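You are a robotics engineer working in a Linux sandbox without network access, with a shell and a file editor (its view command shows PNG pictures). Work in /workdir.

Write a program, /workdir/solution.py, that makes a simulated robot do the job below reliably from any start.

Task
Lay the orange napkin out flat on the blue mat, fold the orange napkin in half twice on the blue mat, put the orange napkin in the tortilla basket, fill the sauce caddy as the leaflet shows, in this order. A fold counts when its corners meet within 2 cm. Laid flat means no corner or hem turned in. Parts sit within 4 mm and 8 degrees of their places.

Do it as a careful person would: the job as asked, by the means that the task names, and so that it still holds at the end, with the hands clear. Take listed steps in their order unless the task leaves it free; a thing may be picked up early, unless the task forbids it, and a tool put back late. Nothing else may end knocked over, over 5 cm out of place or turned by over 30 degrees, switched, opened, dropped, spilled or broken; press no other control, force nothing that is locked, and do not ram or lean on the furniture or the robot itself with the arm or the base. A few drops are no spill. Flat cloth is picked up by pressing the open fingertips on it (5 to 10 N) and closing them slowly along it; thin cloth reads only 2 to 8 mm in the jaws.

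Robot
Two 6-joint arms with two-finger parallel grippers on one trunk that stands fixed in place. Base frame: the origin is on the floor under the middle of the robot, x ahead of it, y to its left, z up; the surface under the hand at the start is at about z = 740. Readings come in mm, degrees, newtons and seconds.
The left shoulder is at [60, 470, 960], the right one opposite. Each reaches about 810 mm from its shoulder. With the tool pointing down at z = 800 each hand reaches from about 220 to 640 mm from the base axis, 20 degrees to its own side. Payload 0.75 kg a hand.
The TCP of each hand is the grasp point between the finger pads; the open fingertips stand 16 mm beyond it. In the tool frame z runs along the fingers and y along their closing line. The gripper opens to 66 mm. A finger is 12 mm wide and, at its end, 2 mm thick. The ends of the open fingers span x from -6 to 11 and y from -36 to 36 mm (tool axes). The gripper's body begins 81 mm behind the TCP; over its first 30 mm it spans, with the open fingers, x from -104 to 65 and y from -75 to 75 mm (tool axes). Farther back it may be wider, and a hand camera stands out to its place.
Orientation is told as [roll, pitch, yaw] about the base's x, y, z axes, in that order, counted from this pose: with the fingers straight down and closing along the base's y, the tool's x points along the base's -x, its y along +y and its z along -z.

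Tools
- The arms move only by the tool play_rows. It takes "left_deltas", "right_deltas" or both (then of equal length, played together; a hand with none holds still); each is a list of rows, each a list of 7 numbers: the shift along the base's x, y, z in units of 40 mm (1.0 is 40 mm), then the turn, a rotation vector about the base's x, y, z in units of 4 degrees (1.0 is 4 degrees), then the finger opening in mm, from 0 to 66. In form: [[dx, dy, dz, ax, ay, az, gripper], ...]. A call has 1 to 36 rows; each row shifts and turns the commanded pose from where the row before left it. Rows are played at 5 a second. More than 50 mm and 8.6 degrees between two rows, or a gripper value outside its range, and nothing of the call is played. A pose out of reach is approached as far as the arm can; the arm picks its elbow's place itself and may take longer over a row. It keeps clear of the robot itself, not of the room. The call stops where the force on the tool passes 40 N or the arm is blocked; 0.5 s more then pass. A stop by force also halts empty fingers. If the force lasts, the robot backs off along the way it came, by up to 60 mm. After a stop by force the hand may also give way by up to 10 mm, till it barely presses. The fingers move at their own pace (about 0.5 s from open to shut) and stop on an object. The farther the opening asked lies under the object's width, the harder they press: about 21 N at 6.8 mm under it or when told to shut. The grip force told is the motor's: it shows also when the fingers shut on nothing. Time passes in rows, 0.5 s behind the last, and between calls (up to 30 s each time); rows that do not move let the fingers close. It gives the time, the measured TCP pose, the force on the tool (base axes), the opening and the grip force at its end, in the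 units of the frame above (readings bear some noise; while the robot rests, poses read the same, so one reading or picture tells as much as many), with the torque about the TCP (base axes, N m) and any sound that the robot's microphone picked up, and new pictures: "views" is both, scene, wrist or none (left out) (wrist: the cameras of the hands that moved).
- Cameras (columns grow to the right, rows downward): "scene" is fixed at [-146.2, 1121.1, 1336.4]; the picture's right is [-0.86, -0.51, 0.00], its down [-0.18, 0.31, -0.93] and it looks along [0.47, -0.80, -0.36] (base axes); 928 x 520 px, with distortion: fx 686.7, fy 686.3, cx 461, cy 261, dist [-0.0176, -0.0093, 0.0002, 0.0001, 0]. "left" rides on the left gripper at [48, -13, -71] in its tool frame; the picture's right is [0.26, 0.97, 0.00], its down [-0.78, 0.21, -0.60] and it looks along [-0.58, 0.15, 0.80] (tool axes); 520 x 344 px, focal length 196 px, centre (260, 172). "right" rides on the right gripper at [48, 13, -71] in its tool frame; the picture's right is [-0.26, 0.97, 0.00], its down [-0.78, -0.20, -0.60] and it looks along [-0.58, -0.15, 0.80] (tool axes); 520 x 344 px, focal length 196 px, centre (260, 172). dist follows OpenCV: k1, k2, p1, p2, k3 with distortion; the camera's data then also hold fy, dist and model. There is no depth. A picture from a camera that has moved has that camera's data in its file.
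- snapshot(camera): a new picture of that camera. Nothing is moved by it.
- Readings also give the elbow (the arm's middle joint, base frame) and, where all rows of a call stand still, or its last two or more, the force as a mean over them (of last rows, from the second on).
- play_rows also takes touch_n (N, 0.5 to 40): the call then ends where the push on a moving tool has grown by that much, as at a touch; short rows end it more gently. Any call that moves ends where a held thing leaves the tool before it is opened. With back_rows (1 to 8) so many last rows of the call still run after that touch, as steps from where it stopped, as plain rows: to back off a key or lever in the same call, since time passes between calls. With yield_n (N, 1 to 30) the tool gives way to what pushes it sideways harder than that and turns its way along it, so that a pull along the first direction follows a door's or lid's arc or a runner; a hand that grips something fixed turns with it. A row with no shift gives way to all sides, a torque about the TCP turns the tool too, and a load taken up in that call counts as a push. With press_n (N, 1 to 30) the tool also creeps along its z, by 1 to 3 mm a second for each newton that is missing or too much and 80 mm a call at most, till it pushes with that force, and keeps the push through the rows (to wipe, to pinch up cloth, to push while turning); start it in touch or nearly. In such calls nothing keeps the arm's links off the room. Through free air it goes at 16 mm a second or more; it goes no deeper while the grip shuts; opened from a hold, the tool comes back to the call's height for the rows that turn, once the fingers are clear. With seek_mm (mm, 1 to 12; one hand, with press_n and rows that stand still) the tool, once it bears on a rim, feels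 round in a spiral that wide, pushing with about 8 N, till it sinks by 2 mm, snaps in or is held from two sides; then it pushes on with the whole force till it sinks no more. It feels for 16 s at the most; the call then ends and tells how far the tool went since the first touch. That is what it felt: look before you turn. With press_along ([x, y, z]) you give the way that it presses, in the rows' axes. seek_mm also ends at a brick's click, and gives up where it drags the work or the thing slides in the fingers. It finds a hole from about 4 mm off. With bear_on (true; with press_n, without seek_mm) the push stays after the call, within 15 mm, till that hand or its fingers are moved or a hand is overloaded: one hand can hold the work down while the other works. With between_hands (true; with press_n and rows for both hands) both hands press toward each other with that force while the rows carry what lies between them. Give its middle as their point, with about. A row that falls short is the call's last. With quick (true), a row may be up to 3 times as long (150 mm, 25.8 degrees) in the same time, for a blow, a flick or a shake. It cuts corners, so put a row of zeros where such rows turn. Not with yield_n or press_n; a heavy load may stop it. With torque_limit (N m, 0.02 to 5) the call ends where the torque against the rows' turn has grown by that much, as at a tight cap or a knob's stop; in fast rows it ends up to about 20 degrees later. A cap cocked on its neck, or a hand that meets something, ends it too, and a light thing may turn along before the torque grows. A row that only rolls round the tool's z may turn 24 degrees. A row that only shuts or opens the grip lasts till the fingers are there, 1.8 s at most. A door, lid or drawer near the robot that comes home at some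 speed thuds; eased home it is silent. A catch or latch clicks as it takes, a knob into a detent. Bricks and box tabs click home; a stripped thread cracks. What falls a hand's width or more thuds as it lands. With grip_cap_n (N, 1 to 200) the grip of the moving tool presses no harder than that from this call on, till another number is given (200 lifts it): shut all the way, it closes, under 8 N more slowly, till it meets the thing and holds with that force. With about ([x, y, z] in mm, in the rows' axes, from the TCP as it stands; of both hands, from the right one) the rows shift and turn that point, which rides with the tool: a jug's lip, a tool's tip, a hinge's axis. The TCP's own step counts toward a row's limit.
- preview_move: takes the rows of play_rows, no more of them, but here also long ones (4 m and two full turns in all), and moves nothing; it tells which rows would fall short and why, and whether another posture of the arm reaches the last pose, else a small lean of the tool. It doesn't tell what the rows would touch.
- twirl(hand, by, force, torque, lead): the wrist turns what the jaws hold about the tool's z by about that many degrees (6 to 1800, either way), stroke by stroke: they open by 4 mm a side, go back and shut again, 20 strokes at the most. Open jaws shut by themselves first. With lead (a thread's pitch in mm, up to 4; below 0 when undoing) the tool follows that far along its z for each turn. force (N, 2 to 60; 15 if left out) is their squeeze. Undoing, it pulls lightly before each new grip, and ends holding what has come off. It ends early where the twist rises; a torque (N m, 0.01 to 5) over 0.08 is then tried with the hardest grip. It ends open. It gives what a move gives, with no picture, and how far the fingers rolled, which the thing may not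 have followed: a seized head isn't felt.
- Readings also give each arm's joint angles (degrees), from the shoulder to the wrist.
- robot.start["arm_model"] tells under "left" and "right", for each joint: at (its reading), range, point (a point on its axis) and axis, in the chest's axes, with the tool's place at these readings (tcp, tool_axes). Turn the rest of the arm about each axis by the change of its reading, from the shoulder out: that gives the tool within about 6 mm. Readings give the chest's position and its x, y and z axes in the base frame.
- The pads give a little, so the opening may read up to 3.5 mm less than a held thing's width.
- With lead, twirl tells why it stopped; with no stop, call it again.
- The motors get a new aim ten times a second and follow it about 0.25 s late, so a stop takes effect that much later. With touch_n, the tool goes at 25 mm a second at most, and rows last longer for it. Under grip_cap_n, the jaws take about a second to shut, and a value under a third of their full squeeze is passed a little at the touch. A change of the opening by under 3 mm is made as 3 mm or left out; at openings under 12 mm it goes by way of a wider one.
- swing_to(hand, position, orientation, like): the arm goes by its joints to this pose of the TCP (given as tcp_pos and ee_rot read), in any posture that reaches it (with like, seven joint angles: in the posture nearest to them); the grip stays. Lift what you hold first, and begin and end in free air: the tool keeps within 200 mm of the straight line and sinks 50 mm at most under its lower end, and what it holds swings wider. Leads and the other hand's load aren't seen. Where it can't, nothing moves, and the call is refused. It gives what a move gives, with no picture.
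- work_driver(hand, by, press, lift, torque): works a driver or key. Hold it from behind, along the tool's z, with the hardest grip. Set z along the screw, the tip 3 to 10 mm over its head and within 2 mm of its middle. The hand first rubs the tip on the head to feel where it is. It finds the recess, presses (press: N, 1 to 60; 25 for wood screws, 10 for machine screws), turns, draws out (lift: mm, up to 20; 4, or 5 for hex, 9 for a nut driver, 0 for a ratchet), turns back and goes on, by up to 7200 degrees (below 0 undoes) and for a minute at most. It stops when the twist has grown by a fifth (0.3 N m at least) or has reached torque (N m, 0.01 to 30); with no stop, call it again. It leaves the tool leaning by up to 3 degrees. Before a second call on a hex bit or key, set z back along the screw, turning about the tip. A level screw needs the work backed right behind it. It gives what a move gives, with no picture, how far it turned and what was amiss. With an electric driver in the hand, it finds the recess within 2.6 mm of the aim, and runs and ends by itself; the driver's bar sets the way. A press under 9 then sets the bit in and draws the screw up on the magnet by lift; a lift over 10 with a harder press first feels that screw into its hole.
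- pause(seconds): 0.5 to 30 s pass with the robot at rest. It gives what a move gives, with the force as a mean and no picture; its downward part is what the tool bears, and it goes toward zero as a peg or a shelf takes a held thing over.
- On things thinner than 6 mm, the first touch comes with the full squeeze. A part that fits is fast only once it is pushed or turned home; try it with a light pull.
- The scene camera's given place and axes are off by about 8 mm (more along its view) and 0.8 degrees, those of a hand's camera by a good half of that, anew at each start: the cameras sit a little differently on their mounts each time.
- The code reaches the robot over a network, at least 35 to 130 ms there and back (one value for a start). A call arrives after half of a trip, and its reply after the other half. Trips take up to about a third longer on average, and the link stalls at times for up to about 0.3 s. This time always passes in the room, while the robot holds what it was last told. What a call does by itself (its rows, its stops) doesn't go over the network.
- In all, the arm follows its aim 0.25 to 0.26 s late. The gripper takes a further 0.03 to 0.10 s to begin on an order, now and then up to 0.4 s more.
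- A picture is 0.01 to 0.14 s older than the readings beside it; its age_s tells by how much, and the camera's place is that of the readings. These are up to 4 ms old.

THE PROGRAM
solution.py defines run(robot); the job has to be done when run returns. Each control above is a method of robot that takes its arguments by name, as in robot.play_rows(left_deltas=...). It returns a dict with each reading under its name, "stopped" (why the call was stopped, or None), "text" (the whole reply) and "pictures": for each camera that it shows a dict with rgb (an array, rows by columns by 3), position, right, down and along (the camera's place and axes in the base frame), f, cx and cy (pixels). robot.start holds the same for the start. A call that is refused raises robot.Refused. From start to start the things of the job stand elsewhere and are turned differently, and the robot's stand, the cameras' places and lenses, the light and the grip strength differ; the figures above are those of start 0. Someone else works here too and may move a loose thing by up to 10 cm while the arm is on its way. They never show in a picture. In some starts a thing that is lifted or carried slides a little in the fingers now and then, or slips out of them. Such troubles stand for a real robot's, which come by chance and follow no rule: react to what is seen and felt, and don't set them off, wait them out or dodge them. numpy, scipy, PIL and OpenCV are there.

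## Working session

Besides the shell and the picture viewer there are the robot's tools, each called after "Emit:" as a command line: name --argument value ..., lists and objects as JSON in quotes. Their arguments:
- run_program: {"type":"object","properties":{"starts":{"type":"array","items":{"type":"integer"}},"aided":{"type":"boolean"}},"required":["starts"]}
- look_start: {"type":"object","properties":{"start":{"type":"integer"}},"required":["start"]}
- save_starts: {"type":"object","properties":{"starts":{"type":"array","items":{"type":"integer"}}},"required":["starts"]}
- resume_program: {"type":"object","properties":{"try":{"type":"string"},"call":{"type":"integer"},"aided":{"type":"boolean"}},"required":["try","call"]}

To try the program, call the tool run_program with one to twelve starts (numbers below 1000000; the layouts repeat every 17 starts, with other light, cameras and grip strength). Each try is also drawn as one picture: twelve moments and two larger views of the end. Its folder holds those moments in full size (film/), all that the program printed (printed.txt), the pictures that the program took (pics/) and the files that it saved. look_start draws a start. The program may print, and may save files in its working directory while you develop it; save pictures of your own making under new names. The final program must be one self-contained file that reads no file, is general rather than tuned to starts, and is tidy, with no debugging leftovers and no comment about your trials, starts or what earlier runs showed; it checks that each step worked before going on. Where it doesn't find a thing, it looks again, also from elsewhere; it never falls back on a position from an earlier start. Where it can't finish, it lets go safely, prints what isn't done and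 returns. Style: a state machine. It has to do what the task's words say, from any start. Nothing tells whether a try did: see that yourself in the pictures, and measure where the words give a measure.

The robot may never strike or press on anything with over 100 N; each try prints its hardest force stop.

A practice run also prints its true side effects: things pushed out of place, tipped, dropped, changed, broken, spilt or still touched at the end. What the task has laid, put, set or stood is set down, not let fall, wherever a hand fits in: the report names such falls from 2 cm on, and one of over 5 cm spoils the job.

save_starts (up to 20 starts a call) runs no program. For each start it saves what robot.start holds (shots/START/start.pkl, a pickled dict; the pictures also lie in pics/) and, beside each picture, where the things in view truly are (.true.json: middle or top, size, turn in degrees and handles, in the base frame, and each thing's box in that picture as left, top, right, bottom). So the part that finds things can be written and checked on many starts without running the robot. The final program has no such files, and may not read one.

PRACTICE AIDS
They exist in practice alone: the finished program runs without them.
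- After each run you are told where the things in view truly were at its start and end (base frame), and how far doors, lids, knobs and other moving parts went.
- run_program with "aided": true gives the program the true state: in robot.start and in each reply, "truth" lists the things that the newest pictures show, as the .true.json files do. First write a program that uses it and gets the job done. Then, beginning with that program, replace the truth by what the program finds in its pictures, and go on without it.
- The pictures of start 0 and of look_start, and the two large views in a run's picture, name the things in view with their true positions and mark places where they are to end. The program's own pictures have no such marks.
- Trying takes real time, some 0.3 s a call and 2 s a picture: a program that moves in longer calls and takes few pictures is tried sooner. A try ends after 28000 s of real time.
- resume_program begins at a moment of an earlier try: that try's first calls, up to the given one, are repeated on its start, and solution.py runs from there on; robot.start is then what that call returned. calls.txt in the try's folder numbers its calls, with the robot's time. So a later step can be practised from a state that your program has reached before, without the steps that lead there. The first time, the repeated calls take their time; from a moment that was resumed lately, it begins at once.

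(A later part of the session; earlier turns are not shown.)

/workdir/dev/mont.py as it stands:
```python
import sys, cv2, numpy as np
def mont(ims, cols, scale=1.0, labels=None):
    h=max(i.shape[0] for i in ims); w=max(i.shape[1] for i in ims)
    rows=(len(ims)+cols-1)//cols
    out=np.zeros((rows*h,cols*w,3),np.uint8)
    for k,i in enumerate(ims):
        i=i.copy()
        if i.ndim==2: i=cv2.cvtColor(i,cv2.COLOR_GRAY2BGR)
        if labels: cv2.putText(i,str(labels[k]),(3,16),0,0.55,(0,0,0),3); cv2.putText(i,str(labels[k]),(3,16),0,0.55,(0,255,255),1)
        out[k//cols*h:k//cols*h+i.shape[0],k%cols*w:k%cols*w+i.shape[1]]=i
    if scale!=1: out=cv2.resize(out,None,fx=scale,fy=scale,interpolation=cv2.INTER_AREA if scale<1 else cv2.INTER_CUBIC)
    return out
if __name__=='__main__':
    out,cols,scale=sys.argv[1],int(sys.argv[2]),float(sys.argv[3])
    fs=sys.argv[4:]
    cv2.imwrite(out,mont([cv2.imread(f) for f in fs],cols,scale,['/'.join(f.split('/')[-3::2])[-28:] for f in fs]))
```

Emit:
run_program --starts '[81,82,83,84,85,86,87,88,89,90,91,92]' --aided true

```text
start 81: the program ran to its end; ended at 696 s after 387 calls; force stops 0; side effects: none; picture: runs/054_start81/film.png
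truly, at the start (base frame, mm): orange napkin middle [631.0, 324.0, 757.0], its own corners [[590.0, 429.0, 741.0], [584.0, 293.0, 741.0], [693.0, 325.0, 758.0], [682.0, 424.0, 741.0]], 31% lying open; blue mat top [435.0, -25.0, 742.0], turned -90.0 degrees; tortilla basket top [373.0, 314.0, 745.0], turned -86.0 degrees; sauce caddy middle [564.0, -359.0, 770.0], turned -5.0 degrees; red sauce bottle middle [361.0, -541.0, 801.0], turned -160.0 degrees; green sauce bottle middle [345.0, -349.0, 801.0], turned 97.0 degrees; yellow sauce bottle middle [272.0, -303.0, 801.0], turned 92.0 degrees; salt shaker middle [433.0, -493.0, 774.0], turned 40.0 degrees; pepper shaker middle [279.0, -420.0, 774.0], turned 88.0 degrees; chili shaker middle [411.0, -324.0, 774.0], turned 88.0 degrees; tortilla basket middle [373.0, 314.0, 757.0], turned -86.0 degrees; sauce caddy leaflet middle [780.0, -271.0, 873.0], turned -90.0 degrees
truly, at the end (base frame, mm): orange napkin middle [371.0, 305.0, 749.0], its own corners [[312.0, 225.0, 747.0], [313.0, 232.0, 761.0], [300.0, 251.0, 756.0], [309.0, 231.0, 746.0]], 26% lying open; blue mat top [435.0, -25.0, 742.0], turned -90.0 degrees; tortilla basket top [373.0, 314.0, 745.0], turned -86.0 degrees; sauce caddy middle [564.0, -359.0, 770.0], turned -5.0 degrees; red sauce bottle middle [361.0, -541.0, 801.0], turned -160.0 degrees; green sauce bottle middle [345.0, -349.0, 801.0], turned 97.0 degrees; yellow sauce bottle middle [272.0, -303.0, 801.0], turned 92.0 degrees; salt shaker middle [433.0, -493.0, 774.0], turned 40.0 degrees; pepper shaker middle [279.0, -420.0, 774.0], turned 88.0 degrees; chili shaker middle [411.0, -324.0, 774.0], turned 88.0 degrees; tortilla basket middle [373.0, 314.0, 757.0], turned -86.0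 degrees
fold_once 10 351.3 P[286,286,287,288,404,407] D407 o0.97
fold_twice 10 414.2 P[13,19,280,285,289,293] D293 o0.5
fold_once 14 552.0 P[285,290,292,295,407,414] D414 o0.99
fold_twice 14 610.8 P[9,11,283,286,292,295] D295 o0.5
put_away 14 645.6 P[1,6,7,14,15,21] D22 o0.26
BASKET 14 672.0 P[4,7,7,22,23,29] D30 o0.26
Stopped: time. Not done: fill the sauce caddy.
Not in the caddy: red bottle, green bottle, yellow bottle, salt shaker, pepper shaker, chili shaker.

start 82: the program ran to its end; ended at 552 s after 364 calls; force stops 0; side effects: none; picture: runs/054_start82/film.png
truly, at the start (base frame, mm): orange napkin middle [622.0, 322.0, 756.0], its own corners [[569.0, 413.0, 745.0], [580.0, 281.0, 742.0], [669.0, 308.0, 773.0], [667.0, 412.0, 741.0]], 31% lying open; blue mat top [435.0, -25.0, 742.0], turned -90.0 degrees; tortilla basket top [397.0, 309.0, 745.0], turned -87.0 degrees; sauce caddy middle [605.0, -408.0, 770.0], turned -80.0 degrees; red sauce bottle middle [401.0, -324.0, 801.0], turned 94.0 degrees; green sauce bottle middle [449.0, -409.0, 801.0], turned -45.0 degrees; yellow sauce bottle middle [478.0, -518.0, 801.0], turned 147.0 degrees; salt shaker middle [392.0, -569.0, 774.0], turned 9.0 degrees; pepper shaker middle [386.0, -476.0, 774.0], turned -60.0 degrees; chili shaker middle [346.0, -308.0, 774.0], turned -84.0 degrees; tortilla basket middle [397.0, 309.0, 757.0], turned -87.0 degrees
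truly, at the end (base frame, mm): orange napkin middle [390.0, 303.0, 749.0], its own corners [[328.0, 227.0, 750.0], [335.0, 236.0, 753.0], [315.0, 236.0, 752.0], [321.0, 231.0, 759.0]], 26% lying open; blue mat top [435.0, -25.0, 742.0], turned -90.0 degrees; tortilla basket top [397.0, 309.0, 745.0], turned -87.0 degrees; sauce caddy middle [605.0, -408.0, 770.0], turned -80.0 degrees; red sauce bottle middle [620.0, -339.0, 807.0], turned 93.0 degrees; green sauce bottle middle [633.0, -402.0, 807.0], turned 23.0 degrees; yellow sauce bottle middle [643.0, -466.0, 807.0], turned -135.0 degrees; salt shaker middle [558.0, -349.0, 780.0], turned 39.0 degrees; pepper shaker middle [572.0, -413.0, 780.0], turned -37.0 degrees; chili shaker middle [581.0, -478.0, 780.0], turned -122.0 degrees; tortilla basket middle [397.0, 309.0, 757.0], turned -87.0 degrees
fold_once 8 226.6 P[278,292,292,294,405,412] D412 o0.97
fold_twice 8 282.3 P[10,13,294,294,296,296] D296 o0.5
put_away 8 323.8 P[5,8,8,13,15,20] D21 o0.26
BASKET 8 348.9 P[8,8,11,15,16,20] D20 o0.26
Done: the napkin lies folded in the basket and the caddy is filled.

start 83: the program ran to its end; ended at 548 s after 349 calls; force stops 0; side effects: none; picture: runs/054_start83/film.png
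truly, at the start (base frame, mm): orange napkin middle [643.0, 284.0, 755.0], its own corners [[594.0, 369.0, 754.0], [592.0, 254.0, 742.0], [688.0, 274.0, 764.0], [708.0, 354.0, 741.0]], 29% lying open; blue mat top [435.0, -25.0, 742.0], turned -90.0 degrees; tortilla basket top [338.0, 355.0, 745.0], turned -91.0 degrees; sauce caddy middle [597.0, -484.0, 770.0], turned 72.0 degrees; red sauce bottle middle [370.0, -333.0, 801.0], turned 55.0 degrees; green sauce bottle middle [542.0, -324.0, 801.0], turned -66.0 degrees; yellow sauce bottle middle [385.0, -418.0, 801.0], turned 54.0 degrees; salt shaker middle [459.0, -296.0, 774.0], turned 16.0 degrees; pepper shaker middle [313.0, -534.0, 774.0], turned -6.0 degrees; chili shaker middle [273.0, -296.0, 774.0], turned 11.0 degrees; tortilla basket middle [338.0, 355.0, 757.0], turned -91.0 degrees
truly, at the end (base frame, mm): orange napkin middle [341.0, 354.0, 749.0], its own corners [[287.0, 280.0, 762.0], [291.0, 270.0, 754.0], [285.0, 272.0, 753.0], [281.0, 280.0, 746.0]], 26% lying open; blue mat top [435.0, -25.0, 742.0], turned -90.0 degrees; tortilla basket top [338.0, 355.0, 745.0], turned -91.0 degrees; sauce caddy middle [598.0, -484.0, 770.0], turned 73.0 degrees; red sauce bottle middle [554.0, -539.0, 807.0], turned -9.0 degrees; green sauce bottle middle [573.0, -476.0, 807.0], turned -76.0 degrees; yellow sauce bottle middle [594.0, -412.0, 807.0], turned 66.0 degrees; salt shaker middle [611.0, -556.0, 780.0], turned 111.0 degrees; pepper shaker middle [631.0, -494.0, 780.0], turned 38.0 degrees; chili shaker middle [651.0, -431.0, 780.0], turned 119.0 degrees; tortilla basket middle [338.0, 355.0, 757.0], turned -91.0 degrees
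fold_once 7 222.3 P[280,286,287,295,403,409] D409 o0.97
fold_twice 7 267.5 P[4,5,293,294,295,296] D296 o0.5
put_away 7 302.1 P[4,9,9,11,14,18] D20 o0.26
BASKET 7 329.8 P[6,6,8,9,11,14] D17 o0.26
Done: the napkin lies folded in the basket and the caddy is filled.

start 84: the program ran to its end; ended at 688 s after 437 calls; force stops 0; side effects: none; picture: runs/054_start84/film.png
truly, at the start (base frame, mm): orange napkin middle [619.0, 338.0, 756.0], its own corners [[592.0, 433.0, 741.0], [580.0, 301.0, 741.0], [664.0, 345.0, 763.0], [656.0, 404.0, 741.0]], 25% lying open; blue mat top [435.0, -25.0, 742.0], turned -90.0 degrees; tortilla basket top [372.0, 365.0, 745.0], turned -82.0 degrees; sauce caddy middle [593.0, -385.0, 770.0], turned -102.0 degrees; red sauce bottle middle [462.0, -302.0, 801.0], turned 83.0 degrees; green sauce bottle middle [453.0, -372.0, 801.0], turned 111.0 degrees; yellow sauce bottle middle [379.0, -442.0, 801.0], turned 165.0 degrees; salt shaker middle [319.0, -360.0, 774.0], turned -98.0 degrees; pepper shaker middle [262.0, -271.0, 774.0], turned -14.0 degrees; chili shaker middle [264.0, -520.0, 774.0], turned -13.0 degrees; tortilla basket middle [372.0, 365.0, 757.0], turned -82.0 degrees
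truly, at the end (base frame, mm): orange napkin middle [365.0, 359.0, 750.0], its own corners [[308.0, 276.0, 749.0], [303.0, 290.0, 751.0], [290.0, 297.0, 760.0], [307.0, 280.0, 751.0]], 26% lying open; blue mat top [435.0, -25.0, 742.0], turned -90.0 degrees; tortilla basket top [372.0, 365.0, 745.0], turned -82.0 degrees; sauce caddy middle [593.0, -385.0, 770.0], turned -102.0 degrees; red sauce bottle middle [633.0, -328.0, 807.0], turned 132.0 degrees; green sauce bottle middle [619.0, -391.0, 807.0], turned 161.0 degrees; yellow sauce bottle middle [606.0, -454.0, 807.0], turned -134.0 degrees; salt shaker middle [319.0, -360.0, 774.0], turned -98.0 degrees; pepper shaker middle [262.0, -271.0, 774.0], turned -14.0 degrees; chili shaker middle [264.0, -520.0, 774.0], turned -13.0 degrees; tortilla basket middle [372.0, 365.0, 757.0], turned -82.0 degrees
fold_once 6 204.9 P[286,291,295,295,407,418] D418 o0.98
fold_twice 6 256.6 P[6,11,287,291,296,300] D300 o0.5
fold_once 11 439.0 P[283,284,291,293,398,415] D415 o0.97
fold_twice 11 493.3 P[7,10,287,289,295,297] D297 o0.5
put_away 11 538.8 P[2,6,8,21,24,26] D28 o0.26
BASKET 11 564.4 P[4,11,15,15,24,28] D30 o0.26
Stopped: time. Not done: fill the sauce caddy.
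Not in the caddy: salt shaker, pepper shaker, chili shaker.

start 85: the program ran to its end; ended at 705 s after 409 calls; force stops 0; side effects: none; picture: runs/054_start85/film.png
truly, at the start (base frame, mm): orange napkin middle [616.0, 375.0, 756.0], its own corners [[530.0, 439.0, 758.0], [594.0, 327.0, 742.0], [627.0, 339.0, 783.0], [661.0, 456.0, 741.0]], 29% lying open; blue mat top [435.0, -25.0, 742.0], turned -90.0 degrees; tortilla basket top [364.0, 324.0, 745.0], turned -99.0 degrees; sauce caddy middle [503.0, -440.0, 770.0], turned -93.0 degrees; red sauce bottle middle [370.0, -510.0, 801.0], turned -91.0 degrees; green sauce bottle middle [376.0, -275.0, 801.0], turned -39.0 degrees; yellow sauce bottle middle [331.0, -442.0, 801.0], turned -48.0 degrees; salt shaker middle [441.0, -279.0, 774.0], turned 178.0 degrees; pepper shaker middle [265.0, -353.0, 774.0], turned -121.0 degrees; chili shaker middle [279.0, -272.0, 774.0], turned -51.0 degrees; tortilla basket middle [364.0, 324.0, 757.0], turned -99.0 degrees
truly, at the end (base frame, mm): orange napkin middle [378.0, -35.0, 745.0], its own corners [[313.0, -187.0, 743.0], [305.0, 109.0, 742.0], [318.0, 113.0, 743.0], [319.0, -181.0, 745.0]], 50% lying open; blue mat top [435.0, -25.0, 742.0], turned -90.0 degrees; tortilla basket top [364.0, 324.0, 745.0], turned -99.0 degrees; sauce caddy middle [503.0, -440.0, 770.0], turned -93.0 degrees; red sauce bottle middle [370.0, -510.0, 801.0], turned -91.0 degrees; green sauce bottle middle [376.0, -275.0, 801.0], turned -39.0 degrees; yellow sauce bottle middle [331.0, -442.0, 801.0], turned -48.0 degrees; salt shaker middle [441.0, -279.0, 774.0], turned 178.0 degrees; pepper shaker middle [265.0, -353.0, 774.0], turned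 -121.0 degrees; chili shaker middle [279.0, -272.0, 774.0], turned -51.0 degrees; tortilla basket middle [364.0, 324.0, 757.0], turned -99.0 degrees
fold_once 8 262.9 P[287,294,294,295,411,416] D416 o0.98
fold_twice 8 317.0 P[4,5,286,288,291,293] D293 o0.5
fold_once 19 636.4 P[286,287,290,292,400,417] D417 o0.97
Stopped: time. Not done: fold the napkin in half twice; put the napkin in the basket; fill the sauce caddy.

start 86: the program ran to its end; ended at 713 s after 429 calls; force stops 0; side effects: none; picture: runs/054_start86/film.png
truly, at the start (base frame, mm): orange napkin middle [632.0, 350.0, 757.0], its own corners [[578.0, 420.0, 750.0], [616.0, 300.0, 742.0], [625.0, 305.0, 773.0], [661.0, 452.0, 741.0]], 29% lying open; blue mat top [435.0, -25.0, 742.0], turned -90.0 degrees; tortilla basket top [371.0, 336.0, 745.0], turned -105.0 degrees; sauce caddy middle [524.0, -326.0, 770.0], turned 4.0 degrees; red sauce bottle middle [431.0, -456.0, 801.0], turned -97.0 degrees; green sauce bottle middle [525.0, -538.0, 801.0], turned -116.0 degrees; yellow sauce bottle middle [304.0, -421.0, 801.0], turned -2.0 degrees; salt shaker middle [319.0, -536.0, 774.0], turned -150.0 degrees; pepper shaker middle [358.0, -344.0, 774.0], turned -111.0 degrees; chili shaker middle [305.0, -280.0, 774.0], turned 34.0 degrees; tortilla basket middle [371.0, 336.0, 757.0], turned -105.0 degrees
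truly, at the end (base frame, mm): orange napkin middle [373.0, 339.0, 751.0], its own corners [[317.0, 290.0, 771.0], [293.0, 288.0, 747.0], [289.0, 272.0, 749.0], [318.0, 289.0, 769.0]], 26% lying open; blue mat top [435.0, -25.0, 742.0], turned -90.0 degrees; tortilla basket top [371.0, 336.0, 745.0], turned -105.0 degrees; sauce caddy middle [524.0, -326.0, 770.0], turned 4.0 degrees; red sauce bottle middle [455.0, -302.0, 807.0], turned -13.0 degrees; green sauce bottle middle [523.0, -298.0, 807.0], turned 41.0 degrees; yellow sauce bottle middle [304.0, -421.0, 801.0], turned -2.0 degrees; salt shaker middle [319.0, -536.0, 774.0], turned -150.0 degrees; pepper shaker middle [358.0, -344.0, 774.0], turned -111.0 degrees; chili shaker middle [305.0, -280.0, 774.0], turned 34.0 degrees; tortilla basket middle [371.0, 336.0, 757.0], turned -105.0 degrees
fold_once 7 194.3 P[274,288,293,297,406,408] D408 o0.97
fold_twice 7 245.7 P[6,10,292,296,297,301] D301 o0.51
fold_once 14 525.4 P[270,282,286,290,390,407] D408 o0.93
fold_twice 14 566.5 P[7,14,272,279,281,288] D288 o0.49
put_away 14 601.1 P[5,17,20,22,26,29] D40 o0.26
BASKET 14 628.6 P[1,16,24,25,33,34] D40 o0.26
Stopped: time. Not done: fill the sauce caddy.
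Not in the caddy: yellow bottle, salt shaker, pepper shaker, chili shaker.

start 87: the program ran to its end; ended at 710 s after 398 calls; force stops 0; side effects: none; picture: runs/054_start87/film.png
truly, at the start (base frame, mm): orange napkin middle [658.0, 301.0, 759.0], its own corners [[594.0, 377.0, 741.0], [626.0, 243.0, 742.0], [650.0, 278.0, 783.0], [682.0, 394.0, 741.0]], 28% lying open; blue mat top [435.0, -25.0, 742.0], turned -90.0 degrees; tortilla basket top [391.0, 338.0, 745.0], turned -95.0 degrees; sauce caddy middle [577.0, -348.0, 770.0], turned 163.0 degrees; red sauce bottle middle [299.0, -459.0, 801.0], turned -44.0 degrees; green sauce bottle middle [379.0, -415.0, 801.0], turned 96.0 degrees; yellow sauce bottle middle [410.0, -481.0, 801.0], turned 113.0 degrees; salt shaker middle [354.0, -280.0, 774.0], turned 141.0 degrees; pepper shaker middle [391.0, -574.0, 774.0], turned -77.0 degrees; chili shaker middle [345.0, -347.0, 774.0], turned -110.0 degrees; tortilla basket middle [391.0, 338.0, 757.0], turned -95.0 degrees
truly, at the end (base frame, mm): orange napkin middle [433.0, -20.0, 744.0], its own corners [[570.0, 131.0, 744.0], [569.0, -162.0, 743.0], [289.0, -172.0, 743.0], [293.0, 114.0, 753.0]], 94% lying open; blue mat top [435.0, -25.0, 742.0], turned -90.0 degrees; tortilla basket top [391.0, 338.0, 745.0], turned -95.0 degrees; sauce caddy middle [577.0, -348.0, 770.0], turned 163.0 degrees; red sauce bottle middle [299.0, -459.0, 801.0], turned -44.0 degrees; green sauce bottle middle [379.0, -415.0, 801.0], turned 96.0 degrees; yellow sauce bottle middle [410.0, -481.0, 801.0], turned 113.0 degrees; salt shaker middle [354.0, -280.0, 774.0], turned 141.0 degrees; pepper shaker middle [391.0, -574.0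, 774.0], turned -77.0 degrees; chili shaker middle [345.0, -347.0, 774.0], turned -110.0 degrees; tortilla basket middle [391.0, 338.0, 757.0], turned -95.0 degrees
fold_once 4 140.8 P[282,287,297,297,410,412] D412 o0.97
fold_twice 4 206.0 P[6,9,294,295,297,298] D298 o0.5
Stopped: time. Not done: lay the napkin out flat; fold the napkin in half twice; put the napkin in the basket; fill the sauce caddy.

start 88: the program ran to its end; ended at 686 s after 421 calls; force stops 0; side effects: none; picture: runs/054_start88/film.png
truly, at the start (base frame, mm): orange napkin middle [608.0, 341.0, 755.0], its own corners [[545.0, 407.0, 753.0], [573.0, 300.0, 742.0], [632.0, 326.0, 776.0], [664.0, 443.0, 741.0]], 30% lying open; blue mat top [435.0, -25.0, 742.0], turned -90.0 degrees; tortilla basket top [381.0, 372.0, 745.0], turned -80.0 degrees; sauce caddy middle [553.0, -352.0, 770.0], turned 159.0 degrees; red sauce bottle middle [340.0, -475.0, 801.0], turned 148.0 degrees; green sauce bottle middle [444.0, -530.0, 801.0], turned -116.0 degrees; yellow sauce bottle middle [399.0, -369.0, 801.0], turned -98.0 degrees; salt shaker middle [322.0, -407.0, 774.0], turned -176.0 degrees; pepper shaker middle [357.0, -552.0, 774.0], turned -170.0 degrees; chili shaker middle [324.0, -325.0, 774.0], turned -133.0 degrees; tortilla basket middle [381.0, 372.0, 757.0], turned -80.0 degrees; sauce caddy leaflet middle [789.0, -127.0, 873.0], turned -93.0 degrees
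truly, at the end (base frame, mm): orange napkin middle [379.0, 356.0, 749.0], its own corners [[329.0, 268.0, 756.0], [346.0, 298.0, 750.0], [305.0, 295.0, 753.0], [326.0, 271.0, 761.0]], 27% lying open; blue mat top [435.0, -25.0, 742.0], turned -90.0 degrees; tortilla basket top [381.0, 372.0, 745.0], turned -80.0 degrees; sauce caddy middle [553.0, -352.0, 770.0], turned 159.0 degrees; red sauce bottle middle [605.0, -400.0, 807.0], turned -99.0 degrees; green sauce bottle middle [545.0, -376.0, 807.0], turned -24.0 degrees; yellow sauce bottle middle [482.0, -352.0, 807.0], turned -13.0 degrees; salt shaker middle [568.0, -319.0, 780.0], turned 171.0 degrees; pepper shaker middle [357.0, -552.0, 774.0], turned -170.0 degrees; chili shaker middle [505.0, -296.0, 780.0], turned -175.0 degrees; tortilla basket middle [381.0, 372.0, 757.0], turned -80.0 degrees
fold_once 9 270.8 P[276,277,287,295,399,404] D404 o0.94
fold_twice 9 326.9 P[6,8,291,293,297,300] D300 o0.51
put_away 9 368.0 P[4,5,5,39,41,44] D44 o0.26
BASKET 9 393.9 P[4,32,34,34,36,41] D41 o0.27
BASKET 9 545.0 P[4,32,34,34,36,41] D41 o0.27
BASKET 9 600.1 P[4,32,34,34,36,41] D41 o0.27
Stopped: time. Not done: fill the sauce caddy.
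Not in the caddy: unknown.

start 89: the program ran to its end; ended at 701 s after 381 calls; force stops 0; side effects: none; picture: runs/054_start89/film.png
truly, at the start (base frame, mm): orange napkin middle [628.0, 335.0, 756.0], its own corners [[582.0, 427.0, 751.0], [574.0, 306.0, 741.0], [659.0, 315.0, 768.0], [690.0, 407.0, 741.0]], 29% lying open; blue mat top [435.0, -25.0, 742.0], turned -90.0 degrees; tortilla basket top [395.0, 329.0, 745.0], turned -85.0 degrees; sauce caddy middle [588.0, -372.0, 770.0], turned 93.0 degrees; red sauce bottle middle [245.0, -315.0, 801.0], turned -98.0 degrees; green sauce bottle middle [287.0, -498.0, 801.0], turned 110.0 degrees; yellow sauce bottle middle [373.0, -406.0, 801.0], turned -167.0 degrees; salt shaker middle [387.0, -318.0, 774.0], turned 5.0 degrees; pepper shaker middle [408.0, -506.0, 774.0], turned 126.0 degrees; chili shaker middle [289.0, -431.0, 774.0], turned 150.0 degrees; tortilla basket middle [395.0, 329.0, 757.0], turned -85.0 degrees
truly, at the end (base frame, mm): orange napkin middle [440.0, -21.0, 744.0], its own corners [[579.0, 115.0, 755.0], [308.0, 123.0, 748.0], [296.0, -164.0, 749.0], [581.0, -152.0, 743.0]], 95% lying open; blue mat top [435.0, -25.0, 742.0], turned -90.0 degrees; tortilla basket top [395.0, 329.0, 745.0], turned -85.0 degrees; sauce caddy middle [588.0, -372.0, 770.0], turned 93.0 degrees; red sauce bottle middle [245.0, -315.0, 801.0], turned -98.0 degrees; green sauce bottle middle [287.0, -498.0, 801.0], turned 110.0 degrees; yellow sauce bottle middle [373.0, -406.0, 801.0], turned -167.0 degrees; salt shaker middle [387.0, -318.0, 774.0], turned 5.0 degrees; pepper shaker middle [408.0, -506.0, 774.0], turned 126.0 degrees; chili shaker middle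 [289.0, -431.0, 774.0], turned 150.0 degrees; tortilla basket middle [395.0, 329.0, 757.0], turned -85.0 degrees
Stopped: time. Not done: lay the napkin out flat; fold the napkin in half twice; put the napkin in the basket; fill the sauce caddy.

start 90: the program ran to its end; ended at 707 s after 405 calls; force stops 0; side effects: none; picture: runs/054_start90/film.png
truly, at the start (base frame, mm): orange napkin middle [660.0, 346.0, 754.0], its own corners [[591.0, 413.0, 753.0], [617.0, 298.0, 742.0], [687.0, 347.0, 767.0], [697.0, 459.0, 741.0]], 31% lying open; blue mat top [435.0, -25.0, 742.0], turned -90.0 degrees; tortilla basket top [377.0, 340.0, 745.0], turned -77.0 degrees; sauce caddy middle [558.0, -382.0, 770.0], turned -143.0 degrees; red sauce bottle middle [395.0, -304.0, 801.0], turned -168.0 degrees; green sauce bottle middle [258.0, -438.0, 801.0], turned -55.0 degrees; yellow sauce bottle middle [274.0, -525.0, 801.0], turned -81.0 degrees; salt shaker middle [265.0, -368.0, 774.0], turned -20.0 degrees; pepper shaker middle [398.0, -387.0, 774.0], turned 160.0 degrees; chili shaker middle [303.0, -277.0, 774.0], turned -26.0 degrees; tortilla basket middle [377.0, 340.0, 757.0], turned -77.0 degrees
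truly, at the end (base frame, mm): orange napkin middle [413.0, -13.0, 744.0], its own corners [[270.0, -157.0, 753.0], [277.0, 137.0, 747.0], [567.0, 121.0, 750.0], [561.0, -153.0, 745.0]], 93% lying open; blue mat top [435.0, -25.0, 742.0], turned -90.0 degrees; tortilla basket top [377.0, 340.0, 745.0], turned -77.0 degrees; sauce caddy middle [558.0, -382.0, 770.0], turned -143.0 degrees; red sauce bottle middle [395.0, -304.0, 801.0], turned -168.0 degrees; green sauce bottle middle [258.0, -438.0, 801.0], turned -55.0 degrees; yellow sauce bottle middle [274.0, -525.0, 801.0], turned -81.0 degrees; salt shaker middle [265.0, -368.0, 774.0], turned -20.0 degrees; pepper shaker middle [398.0, -387.0, 774.0], turned 160.0 degrees; chili shaker middle [303.0, -277.0, 774.0], turned -26.0 degrees; tortilla basket middle [377.0, 340.0, 757.0], turned -77.0 degrees
fold_once 4 144.2 P[276,285,294,295,405,408] D408 o0.97
fold_twice 4 197.6 P[9,10,293,294,295,296] D296 o0.5
fold_once 8 356.1 P[284,284,286,297,406,408] D408 o0.97
fold_twice 8 402.4 P[9,11,293,295,298,300] D300 o0.51
Stopped: time. Not done: lay the napkin out flat; fold the napkin in half twice; put the napkin in the basket; fill the sauce caddy.

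start 91: the program ran to its end; ended at 709 s after 478 calls; force stops 0; side effects: none; picture: runs/054_start91/film.png
truly, at the start (base frame, mm): orange napkin middle [645.0, 225.0, 755.0], its own corners [[578.0, 315.0, 753.0], [599.0, 180.0, 742.0], [637.0, 208.0, 782.0], [689.0, 306.0, 741.0]], 29% lying open; blue mat top [485.0, -75.0, 742.0], turned -90.0 degrees; tortilla basket top [398.0, 312.0, 745.0], turned -95.0 degrees; sauce caddy middle [629.0, -454.0, 770.0], turned 124.0 degrees; red sauce bottle middle [420.0, -589.0, 801.0], turned -160.0 degrees; green sauce bottle middle [484.0, -305.0, 801.0], turned -82.0 degrees; yellow sauce bottle middle [411.0, -353.0, 801.0], turned 119.0 degrees; salt shaker middle [334.0, -353.0, 774.0], turned 61.0 degrees; pepper shaker middle [440.0, -418.0, 774.0], turned -76.0 degrees; chili shaker middle [363.0, -436.0, 774.0], turned -93.0 degrees; tortilla basket middle [398.0, 312.0, 757.0], turned -95.0 degrees
truly, at the end (base frame, mm): orange napkin middle [476.0, -49.0, 744.0], its own corners [[620.0, 98.0, 743.0], [327.0, 91.0, 743.0], [338.0, -207.0, 747.0], [616.0, -184.0, 755.0]], 97% lying open; blue mat top [485.0, -75.0, 742.0], turned -90.0 degrees; tortilla basket top [398.0, 312.0, 745.0], turned -95.0 degrees; sauce caddy middle [629.0, -454.0, 770.0], turned 124.0 degrees; red sauce bottle middle [420.0, -589.0, 801.0], turned -160.0 degrees; green sauce bottle middle [484.0, -305.0, 801.0], turned -82.0 degrees; yellow sauce bottle middle [411.0, -353.0, 801.0], turned 119.0 degrees; salt shaker middle [334.0, -353.0, 774.0], turned 61.0 degrees; pepper shaker middle [440.0, -418.0, 774.0], turned -76.0 degrees; chili shaker middle [363.0, -436.0, 774.0],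 turned -93.0 degrees; tortilla basket middle [398.0, 312.0, 757.0], turned -95.0 degrees
fold_once 4 146.0 P[276,288,290,294,405,407] D407 o0.95
fold_once 7 269.4 P[282,289,293,295,410,410] D410 o0.97
fold_once 11 394.1 P[285,288,294,294,406,415] D415 o0.98
fold_once 14 495.3 P[266,276,278,297,393,397] D397 o0.93
fold_once 16 581.4 P[277,282,285,294,398,407] D407 o0.95
Stopped: time. Not done: lay the napkin out flat; fold the napkin in half twice; put the napkin in the basket; fill the sauce caddy.

start 92: the program ran to its end; ended at 705 s after 354 calls; force stops 0; side effects: none; picture: runs/054_start92/film.png
truly, at the start (base frame, mm): orange napkin middle [664.0, 321.0, 757.0], its own corners [[572.0, 371.0, 752.0], [631.0, 256.0, 742.0], [662.0, 281.0, 772.0], [686.0, 397.0, 741.0]], 29% lying open; blue mat top [485.0, -75.0, 742.0], turned -90.0 degrees; tortilla basket top [396.0, 308.0, 745.0], turned -89.0 degrees; sauce caddy middle [626.0, -377.0, 771.0], turned 51.0 degrees; red sauce bottle middle [320.0, -448.0, 801.0], turned -134.0 degrees; green sauce bottle middle [533.0, -607.0, 801.0], turned 72.0 degrees; yellow sauce bottle middle [419.0, -385.0, 801.0], turned -6.0 degrees; salt shaker middle [372.0, -513.0, 774.0], turned -80.0 degrees; pepper shaker middle [424.0, -324.0, 774.0], turned -47.0 degrees; chili shaker middle [330.0, -320.0, 774.0], turned -116.0 degrees; tortilla basket middle [396.0, 308.0, 757.0], turned -89.0 degrees
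truly, at the end (base frame, mm): orange napkin middle [472.0, -44.0, 745.0], its own corners [[337.0, -204.0, 743.0], [344.0, 74.0, 752.0], [608.0, 105.0, 751.0], [616.0, -154.0, 744.0]], 94% lying open; blue mat top [485.0, -75.0, 742.0], turned -90.0 degrees; tortilla basket top [396.0, 308.0, 745.0], turned -89.0 degrees; sauce caddy middle [626.0, -377.0, 771.0], turned 51.0 degrees; red sauce bottle middle [320.0, -448.0, 801.0], turned -134.0 degrees; green sauce bottle middle [533.0, -607.0, 801.0], turned 72.0 degrees; yellow sauce bottle middle [419.0, -385.0, 801.0], turned -6.0 degrees; salt shaker middle [372.0, -513.0, 774.0], turned -80.0 degrees; pepper shaker middle [424.0, -324.0, 774.0], turned -47.0 degrees; chili shaker middle [330.0, -320.0, 774.0], turned -116.0 degrees; tortilla basket middle [396.0, 308.0, 757.0], turned -89.0 degrees
Stopped: time. Not done: lay the napkin out flat; fold the napkin in half twice; put the napkin in the basket; fill the sauce caddy.
```

```bash
cd /workdir; python3 dev/ev.py 054 81 82 83 84 85 86 87 88 90 91 fold | sed 's/^--- \([0-9]*\) */--- \1/' | cut -c1-520
```

```text
--- 81
  fold_once#173 Ll-3,-2 Lr-1,2 Ll1,2 Lr2,-2 NN [197:50 h5,6] strips[-2,0,1,4] N[8,-1][11,-3] strips[2,6,4,2] N[9,2][3,0] strips[11,10,2,4] 
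  fold_twice#219 Ll-0,5 Lr2,-7 Ll-2,-2 Lr2,-2 NN bare100.0,w1.6 [247:27 q36] 
  fold_once#295 Ll1,1 Lr5,-3 Lr-2,1 NN [317:50 h2,12] strips[1,3,2,4] N[15,-1][11,-3] strips[14,15,2,4] N[-5,-0][-7,-2] strips[9,8,4,6] 
  fold_twice#338 Ll0,4 Lr2,4 Ll-1,-2 Lr-2,1 NN bare100.0,w2.0 [363:25 q21] 
  put_away#363 lS+ [376:27 b29]
--- 82
  fold_once#127 Ll2,0 Lr-0,1 NN [146:49 h3,10] strips[2,2,3,4] N[9,0][8,-2] strips[8,2,2,4] N[0,-1][8,-3] strips[12,9,2,0] 
  fold_twice#168 Ll2,4 Lr-1,0 Ll1,-3 Lr3,1 Ll-1,2 Lr-1,0 NN bare100.0,w2.2 [202:25 q20] 
  put_away#202 lS+ [215:26 b20]
--- 83
  fold_once#121 Ll-1,1 Lr-2,3 NN [140:50 h5,8] strips[1,-2,4,0] N[12,4][11,2] strips[8,8,3,0] 
  fold_twice#153 Ll4,5 Lr2,4 Ll-1,-0 Lr-2,-2 NN bare100.0,w3.1 [180:25 q18] 
  put_away#180 lS+ [195:25 b14]
--- 84
  fold_once#113 Ll-1,-2 Lr-0,0 NN [129:51 h8,12] strips[3,2,3,4] N[13,1][16,-1] strips[11,12,6,2] N[-3,4][-4,2] strips[8,8,2,3] 
  fold_twice#151 Ll-2,1 Lr2,5 Lr-1,-1 lN- rN+ Ll-3,0 Ll0,1 lN+ bare83.3,w8.4 [194:27 q139] 
  fold_once#260 Ll-0,0 Lr-0,0 NN [278:51 h6,8] strips[3,2,4,2] N[15,2][15,0] strips[16,12,4,4] N[-8,1][-3,-1] strips[8,8,3,2] 
  fold_twice#300 Ll-2,1 Lr2,6 Lr1,-1 lN- rN+ Ll-3,-2 Ll1,-0 lN+ bare100.0,w7.8 [337:25 q26] 
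  put_away#337 lS+ [350:25 b28]
--- 85
  fold_once#148 Ll-0,-1 Lr-0,-0 NN [165:50 h9,13] strips[5,0,2,6] N[3,-2][16,-4] strips[10,16,2,2] N[-1,2][-7,-0] strips[10,6,2,4] 
  fold_twice#187 Ll-4,3 Lr1,-6 Ll0,-1 Lr0,2 NN bare100.0,w1.5 [214:28 q50] 
  fold_once#357 Ll-1,-2 Lr4,-3 Lr3,-1 Lr-2,1 NN [386:50 h7,9] strips[2,2,2,8] N[12,-4][9,-6] strips[12,10,3,4] N[-4,0][-1,-2] strips[9,9,3,4]
--- 86
  fold_once#112 Ll1,-0 Lr0,-0 NN [128:51 h3,5] strips[2,2,1,4] N[12,-2][16,-4] strips[13,16,4,1] N[-5,4][-8,2] strips[8,8,2,4] 
  fold_twice#150 Ll0,6 Lr7,1 Ll-1,-2 Lr2,0 Ll-2,-1 Lr-2,0 lN- rN+ Ll-3,-1 Ll-12,-1 Ll-11,1 lN+ bare100.0,w1.4 [205:26 q42] 
  fold_once#304 Ll-0,-0 Lr-2,0 NN [320:49 h8,10] strips[-2,-1,6,4] N[8,3][8,1] strips[10,7,6,6] 
  fold_twice#333 Ll2,-7 Lr4,4 Ll-2,-0 Lr-0,-1 NN bare100.0,w2.2 [360:25 q29] 
  put_away#360 lS+ [375:26 b34]
--- 87
  fold_once#77 Ll1,1 Lr-0,-1 NN [93:51 h6,8] strips[2,3,2,3] N[16,-0][11,-2] strips[12,11,0,5] N[-4,-3][-3,-5] strips[4,8,2,1] N[4,2][1,-0] strips[8,11,2,2] 
  fold_twice#123 Ll-0,4 Lr-2,-7 Ll-1,-2 Lr1,3 Lr-1,-1 NN bare100.0,w1.4 [154:25 q61]
--- 88
  fold_once#144 Ll0,0 Lr-0,-0 lN- rN+ Ll0,1 lN+ [171:50 h2,4] strips[2,2,2,2] N[8,1][9,-1] strips[8,10,4,2] 
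  fold_twice#184 Ll2,4 Lr1,2 Ll-3,-0 Lr2,4 Ll-0,-2 Lr2,-1 NN bare100.0,w3.4 [218:26 q44] 
  put_away#218 lS+ [231:26 b41]
--- 90
  fold_once#78 Ll-3,-2 Lr0,1 Ll1,1 Lr0,-2 NN [104:50 h3,4] strips[-1,-1,0,4] N[12,-2][9,-4] strips[8,6,0,3] 
  fold_twice#117 Ll3,-1 Lr-0,5 Lr-1,1 lN- rN+ Ll-12,4 Ll-13,6 Ll0,2 lN+ bare100.0,w7.7 [164:26 q114] 
  fold_once#217 Ll-1,-0 Lr0,0 NN [236:50 h1,3] strips[2,2,2,6] N[12,-1][9,-3] strips[10,7,4,6] 
  fold_twice#249 Ll3,2 Lr-2,0 Ll-2,-2 Lr-0,2 Ll-2,0 Lr1,-1 lN- rN+ Ll-2,0 lN- Ll0,-0 lN- [297:45 h9,11]
--- 91
  fold_once#81 Ll-2,-23 Lr0,-1 Ll-4,2 Lr-2,3 Ll-3,2 Lr-1,0 lN- rN+ Ll-6,-0 Ll0,-0 lN- Ll6,1 Ll2,1 lN- 
  fold_once#175 Ll-4,-21 Lr1,-0 Ll-7,0 Lr-1,0 Ll-0,1 Lr-0,0 lN- rN+ Ll-5,1 Ll-6,-2 Ll-1,0 lN- Ll3,-1 Ll4,2 Ll-2,1 lN- 
  fold_once#275 Ll-2,-2 Lr1,-0 NN [292:50 h7,8] strips[2,2,23,3] 
  fold_once#335 Ll-3,-3 Lr0,0 Ll-0,1 Lr1,-1 lN- rN+ Ll-2,-1 lN- Ll5,-1 Ll11,3 Ll-8,2 lN- 
  fold_once#406 Ll0,0 Lr-2,-0 NN [424:48 h3,3] strips[-1,0,18,4]
```

```bash
cd /workdir; cat dev/lib.py | head -60; cat dev/t64.py; cat dev/hp.py; cat dev/tops.py
```

```text
import glob, pickle, json, sys, os
for _f in sorted(glob.glob('/workdir/src/[a-y]_*.py')): exec(compile(open(_f).read(),_f,'exec'))
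sys.path.insert(0,'/workdir/dev')
from mont import mont
np.set_printoptions(precision=1,suppress=True,linewidth=200)
def start_of(s): return pickle.load(open(f'/workdir/shots/{s}/start.pkl','rb'))
def truth(s):
    T={}
    for c in ['scene','left','right']:
        for t in json.load(open(f'/workdir/shots/{s%17}/pics/000_{c}.true.json'))['things']:
            T[t['name']+('T' if 'top' in t else '')]=t
    return T
def read_log(d):
    f=open(glob.glob(f'/workdir/runs/{d}')[0]+'/log.pkl','rb'); L=[]
    while True:
        try: L.append(pickle.load(f))
        except Exception: return L
def dec(p): return dict(p,rgb=np.ascontiguousarray(cv2.imdecode(np.frombuffer(p['rgb'],np.uint8),1)[...,::-1]))
class Run:
    "replays a log: views[(call,cam)], marks"
    def __init__(s,d):
        s.dir=glob.glob(f'/workdir/runs/{d}')[0]; s.L=read_log(d); s.num=int(s.dir.split('start')[1].split('_')[0]); s.marks=[(n,k) for n,name,k,r in s.L if name=='mark']
        cal=[k for n,k in s.marks if '_arms' in k]
        st=s.L[0][3]
        if 'arm_model' not in st: st=start_of(s.num%17)
        s.arms={h:Arm(h,st) for h in HANDS}
        if cal:
            for h in HANDS: s.arms[h].errors=cal[-1]['_arms'][h]
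            s.mat=cal[-1]['mat']
        s.raws={}; s.corners={}; s.replies={}; s.poses={}; c=None
        for n,name,k,r in s.L:
            if name=='mark': continue
            s.replies[n]=r
            if 'left_tcp_pos' in r:
                for a in s.arms.values(): a.note(r)
            s.poses[n]={h:a.pose() for h,a in s.arms.items()}
            for t in r.get('truth') or []:
                if 'napkin' in t['name']: c=np.array(t['own_corners'])
            s.corners[n]=c
            for cam,p in r['pictures'].items(): s.raws[n,cam]=s.arms[cam].raw(p) if cam in HANDS else p
    def view(s,n,cam):
        p=dec(s.raws[n,cam])
        return s.arms[cam].view(p) if cam in HANDS else View(p,np.c_[p['right'],p['down'],p['along']],p['position'])
    def bgr(s,n,cam): return np.ascontiguousarray(dec(s.raws[n,cam])['rgb'][...,::-1])
    def at(s,name): return [n for n,k in s.marks if k['name']==name]
def topview(v,x0=200,x1=720,y0=-320,y1=280,res=1.5,z=744):
    X,Y=np.meshgrid(np.arange(x1,x0,-res),np.arange(y1,y0,-res),indexing='ij')
    px=v.project(np.stack([X,Y,np.full_like(X,z)],-1)).astype(np.float32)
    im=cv2.remap(np.ascontiguousarray(v.rgb[...,::-1]),px[...,0],px[...,1],cv2.INTER_LINEAR)
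    return im,(lambda p:(int(round((y1-p[1])/res)),int(round((x1-p[0])/res))))
def draw_sheet(sh,views,corners=None,res=1.4,half=250,extra=None):
    c=sh.origin+ (sh.mask.shape[0]-1)*CELL/2
    acc=0;W=0
    X,Y=np.meshgrid(c[0]+np.arange(half,-half,-res),c[1]+np.arange(half,-half,-res),indexing="ij"); G=np.stack([X,Y,X*0+743.5],-1)
    for v in views:
        px=v.project(G); w=v.sees(px)*(norm(v.project(G+[1,0,0])-px)*norm(v.project(G+[0,1,0])-px))**4; px=px.astype(np.float32)
        acc=acc+w[...,None]*cv2.remap(np.ascontiguousarray(v.rgb[...,::-1]),px[...,0],px[...,1],cv2.INTER_LINEAR); W=W+w
    im=(acc/(W[...,None]+1e-15)).astype(np.uint8); f=lambda p:(int(round((c[1]+half-p[1])/res)),int(round((c[0]+half-p[0])/res)))
    if sh.area:
        for p,h in zip(sh.outline,sh.hem): cv2.circle(im,f(p),1 if h else 0,(0,255,0) if h else (0,0,0),-1)
"fold 2: corners before and after (x away, y left), ordered L1 left-top, L2 left-bottom, L3 right-bottom, L4 right-top"
exec(open('/workdir/dev/lib.py').read())
for p in sys.argv[1:]:
  for d in sorted(glob.glob(f'/workdir/runs/{p}_*')):
    r=Run(os.path.basename(d)); c0=None; flat=None
    for n,k in r.marks:
        if k['name']=='state' and k['to']=='fold_once': flat=r.corners[n]
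        if k['name']=='state' and k['to']=='fold_twice': c0=r.corners[n]; W={}; n0=n; L={}
        if k['name']=='pinch' and c0 is not None: W[k['s']]=(k['n'],float(k['w'][2]))
        if k['name']=='look' and c0 is not None:
            if k['st']=='check_folded' and flat is not None:
                c=r.corners[n]; top=np.argsort(flat[:,0])[:2]; bot=np.argsort(flat[:,0])[2:]; top=top[np.argsort(-c0[top,1])]; bot=bot[np.argsort(-c0[bot,1])]; o=[top[0],bot[0],bot[1],top[1]]
                f=lambda v:'%3.0f,%3.0f'%tuple(v[:2])
                print(p,r.num,'#%d'%n0,'before L',f(c0[o[0]]-c0[o[1]]),'R',f(c0[o[3]]-c0[o[2]]),'len%.0f'%norm(c0[o[1]]-c0[o[2]]),W,'after',' | '.join(f(c[i]-c[o[1]])+' z%.0f'%(c[i,2]-742) for i in o),'D%.0f'%norm(c[:,None]-c).max(),k['sides'].round().astype(int))
            c0=None
"hand pictures: hp.py PREFIX 54#191l 54#196l ... [crop=x0,y0,x1,y1] [z=scale] [cols=3]"
exec(open('/workdir/dev/lib.py').read())
o=dict(crop=(130,60,430,300),z=1.3,cols=3); o.update({a.split('=')[0]:eval(a.split('=')[1]) for a in sys.argv[2:] if '=' in a}); R={}; I=[]
for a in sys.argv[2:]:
    if '=' in a: continue
    s,ns=a.split('#'); r=R.get(s) or Run(f'{sys.argv[1]}_start{s}'); R[s]=r
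    for n in ns.split(','):
        cam={'l':'left','r':'right','s':'scene'}[n[-1]]; im=r.bgr(int(n[:-1]),cam)
        if cam=='right': im=im[:,::-1]
        x0,y0,x1,y1=o['crop']; im=im[y0:y1,x0:x1]
        if cam=='right': im=im[:,::-1]
        im=cv2.resize(im,None,fx=o['z'],fy=o['z'],interpolation=cv2.INTER_CUBIC); cv2.putText(im,f'{s}#{n}',(2,12),0,0.45,(0,0,0),3); cv2.putText(im,f'{s}#{n}',(2,12),0,0.45,(255,255,255),1); I.append(im)
k=o['cols']; I+=[I[0]*0]*(-len(I)%k); cv2.imwrite('/workdir/tmp/a.png',np.vstack([np.hstack(I[i:i+k]) for i in range(0,len(I),k)]))
"top views at look marks: tops.py PREFIX 48#97 48#108 ... [half=170] [res=1.1] [cols=4]"
exec(open('/workdir/dev/lib.py').read())
o=dict(half=170,res=1.15,cols=4); o.update({a.split('=')[0]:float(a.split('=')[1]) for a in sys.argv[2:] if '=' in a}); R={}; I=[]
for a in sys.argv[2:]:
    if '=' in a: continue
    s,ns=a.split('#'); r=R.setdefault(s,None) or Run(f'{sys.argv[1]}_start{s}'); R[s]=r
    for n in ns.split(','):
        n=min(m for m in r.at('look')+r.at('inbasket') if m>=int(n)); V=[r.view(*x) for x in r.raws if n-1<=x[0]<=n and x[1] in HANDS]; c=r.corners[n]
        sh=Sheet(V,r.mat,c.mean(0)); sh=Sheet(V,r.mat,sh.middle if sh.area else c.mean(0),half=260); im=draw_sheet(sh,V,None,res=o['res'],half=o['half']); m=sh.origin+260
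        for i,p in enumerate(c):
            q=(int((m[1]+o['half']-p[1])/o['res']),int((m[0]+o['half']-p[0])/o['res'])); cv2.circle(im,q,3,[(0,0,255),(255,0,0),(0,255,255),(255,0,255)][i],-1); cv2.putText(im,'%d'%(p[2]-742),(q[0]+4,q[1]+(-5,12)[i%2]),0,0.33,(255,255,255),1)
        cv2.putText(im,f'{s}#{n}',(2,12),0,0.45,(255,255,255),1); I.append(im)
k=int(o['cols']); I+=[I[0]*0]*(-len(I)%k); cv2.imwrite('/workdir/tmp/a.png',np.vstack([np.hstack(I[i:i+k]) for i in range(0,len(I),k)]))
```

```bash
cd /workdir; python3 dev/ev.py 054 81 82 83 84 85 86 87 88 89 90 91 92 spread | sed 's/hem\([0-9]*\)\/-\?[0-9]* /h\1 /g; s/ T[0-9]*//g' | cut -c1-1100
```

```text
--- 81 [33:0] ONE lN+ [48:24] h0 NN [64:48] h198 EE [81:72] h274 EE SLIP [96:43] h138 NN [113:51] h156 EE [128:70] h272 lE+ rE- rv-1.0 rE+ [149:95 bl4,3,2,9] h296 EE [164:97 bl6,6,4,8] SKl[1.5,3.1,1.1,3.7] [173:98 bl6,6,3,6] once wice [251:26] ONE rN+ [264:35] h0 NN [278:81] h280 EE [295:98 bl1,5,6,4] once wice away
--- 82 [33:0] ONE lN+ [46:28] h80 NN [62:61] h186 EE [77:84] h294 EE [92:96 bl5,4,8,8] SKl[3.0,3.3,1.7,5.4]r[3.0,2.0,2.7,4.7] [101:96 bl4,3,7,4] SKr[3.0,2.2,5.0,3.8] [110:96 bl3,4,7,5] h300 EE [127:96 bl4,3,1,4] once wice away
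--- 83 [33:0] ONE lN+ [48:22] h86 NN [64:42] h174 EE [82:75] h300 EE [97:90 bl9,6,9,5] h278 EE [112:97 bl3,3,10,5] SKr[3.0,3.3,4.6,3.0] [121:97 bl3,2,5,5] once wice away
--- 84 [33:0] ONE lN+ [48:25] h172 NN [65:32] h142 EE [83:68] h256 EE [98:96 bl3,10,8,8] h284 EE [113:98 bl6,3,5,1] once wice [197:27] h186 EE [213:58] h190 EE [230:69] h280 EE [245:97 bl2,7,5,7] h286 EE [260:97 bl5,4,7,3] once wice away
--- 85 [33:0] ONE lN+ [50:27] h74 NN [66:52] h172 lE+ rE- rv12.5 rE- rv7.5 rE- UNTAKEN [92:49] h218 EE [109:74] h278 EE [124:95 bl8,3,7,8] h292 EE [139:100 bl3,4,4,8] SKl[3.0,4.9,2.8,1.7] [148:100 bl2,4,4,7] once wice [217:28] h154 NN [235:36] h88 NN [252:58] ONE rN+ [265:33] h30 NN [279:73] h274 EE [294:95 bl4,3,2,17] SKl[1.5,4.9,1.8,1.7] [303:96 bl4,4,2,13] SKl[3.0,5.6,0.3,3.6] [312:96 bl4,3,2,13] h298 lE- rE+ rv-1.5 lE+ [333:95 bl7,4,4,9] h290 EE [348:97 bl4,4,0,9] SKl[1.5,4.7,4.8,-0.2] [357:97 bl4,4,1,8] once
--- 86 [33:0] ONE lN+ [46:37] h140 NN [62:75] h300 EE [79:95 bl5,4,11,6] SKr[3.0,2.2,3.0,4.9] [88:95 bl5,4,3,7] SKl[3.0,3.1,0.2,6.4] [97:95 bl5,4,3,8] h294 EE [112:98 bl5,3,3,4] once wice [208:26] h132 EE [224:30] h12 NN [240:47] ONE lN- lN+ [256:37] h52 NN [272:56] h230 EE [289:75] h272 EE [304:94 bl4,3,6,5] once wice away
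--- 87 [33:0] ONE lN+ [48:28] h80 NN [62:80] h286 EE [77:98 bl1,3,1,5] once wice [157:25] ONE rN+ [168:34] h146 NN [184:34] h36 NN [199:82] h302 EE [214:73] h238 lE+ rE- rv-20.0 rE- rv-20.0 rE- UNTAKEN [243:74] h250 EE [260:95 bl1,2,13,3] SKr[3.0,4.5,2.0,4.4] [269:95 bl1,3,2,3] h302 EE [286:98 bl9,2,2,6] h290 EE [301:97 bl11,3,3,2] h296 EE [316:96 bl12,3,3,3] h286 EE [333:96 bl12,4,3,4] h284 EE [350:94 bl11,3,4,4] h282 EE [367:95 bl11,2,3,1] h290 EE [384:96 bl11,2,3,3] h286 EE
--- 88 [33:0] ONE lN+ [46:22] h0 NN [62:51] h258 EE [77:88] h288 EE [94:95 bl8,4,8,14] h282 EE [111:97 bl2,5,2,10] SKl[3.0,5.4,0.5,4.0] [120:98 bl1,5,2,10] SKl[1.5,5.3,0.7,2.3] [129:97 bl2,5,2,8] h298 EE [144:96 bl5,2,5,4] once wice away
--- 89 [33:0] ONE lN+ [46:32] h126 EE [62:94 bl3,3,6,16] h294 lE+ rE- rv3.5 rE+ [83:98 bl13,7,4,4] h292 EE [100:96 bl13,4,5,4] h302 EE [117:97 bl20,5,0,9] h298 EE [134:76] h264 lE+ rE- rv-0.5 rE+ [159:75] h268 UNTAKEN [166:75] h276 UNTAKEN [173:75] h270 UNTAKEN [180:75] h270 UNTAKEN [187:75] h286 UNTAKEN [194:75] h270 UNTAKEN [201:75] h282 UNTAKEN [208:75] ONE lN+ [221:33] h134 NN [236:77] h242 lE- rE+ rv5.5 lE+ [259:88] h274 EE [276:91 bl19,4,7,3] h288 lE+ rE- rv-2.0 rE+ [301:92 bl13,2,15,6] h274 EE [318:96 bl18,8,11,6] h284 EE [335:97 bl13,7,6,8] h286 EE [351:94 bl13,6,3,5] h292 EE [368:96 bl18,6,9,10] h300 EE
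--- 90 [33:0] ONE lN+ [49:26] h56 NN [63:90 bl4,4,1,7] h296 EE [78:97 bl2,4,5,7] once wice [167:26] h190 lE- rE+ rv17.0 lE+ [191:66] h272 EE [208:97 bl6,3,7,6] SKr[3.0,2.9,2.3,4.9] [217:97 bl5,3,5,6] once wice [301:45] h270 EE [317:49] h290 NN [332:47] ONE rN+ [343:34] h164 NN [357:37] h180 EE [373:49] h196 NN [390:88] h292 EE
--- 91 [33:0] ONE lN+ [48:29] h0 NN [64:64] h296 EE [81:97 bl4,6,5,6] once [137:94 bl3,10,4,5] h298 lE- rE+ rv2.0 lE+ [158:94 bl5,4,9,12] h296 EE [175:98 bl5,6,5,5] once [242:94 bl4,9,4,4] h300 EE [257:99 bl4,3,10,4] SKr[3.0,4.6,1.9,5.0] [266:99 bl4,3,11,4] SKr[1.5,4.6,3.1,1.0] [275:100 bl4,3,7,4] once [299:50] h294 NN [312:88 bl4,6,10,8] h300 lE- rE+ rv2.0 lE+ [335:96 bl3,3,8,5] once [391:92 bl2,5,9,6] h296 EE [406:97 bl5,5,5,5] once [431:47] h300 NN [446:89 bl9,4,4,8] h302 EE [463:91 bl5,6,4,7] h296 EE
--- 92 [33:0] ONE lN+ [46:24] h0 NN [62:39] h224 NN [78:43] h162 NN [94:65] h210 NN [108:79] h278 EE [125:96 bl11,2,15,5] h288 EE [140:95 bl2,9,3,13] h290 EE [155:97 bl16,3,13,4] h286 EE [170:96 bl14,3,17,4] h284 EE [185:88] h292 EE [202:97 bl12,3,11,2] h316 EE [217:93 bl1,10,3,15] h298 EE [232:98 bl15,2,13,4] h314 EE [247:94 bl4,10,0,15] ONE rN+ [258:34] h132 NN [274:30] h162 EE [292:85] h294 EE [307:92 bl2,18,4,15] h294 EE [324:94 bl19,2,19,5] h286 EE [339:84] h316 EE
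```

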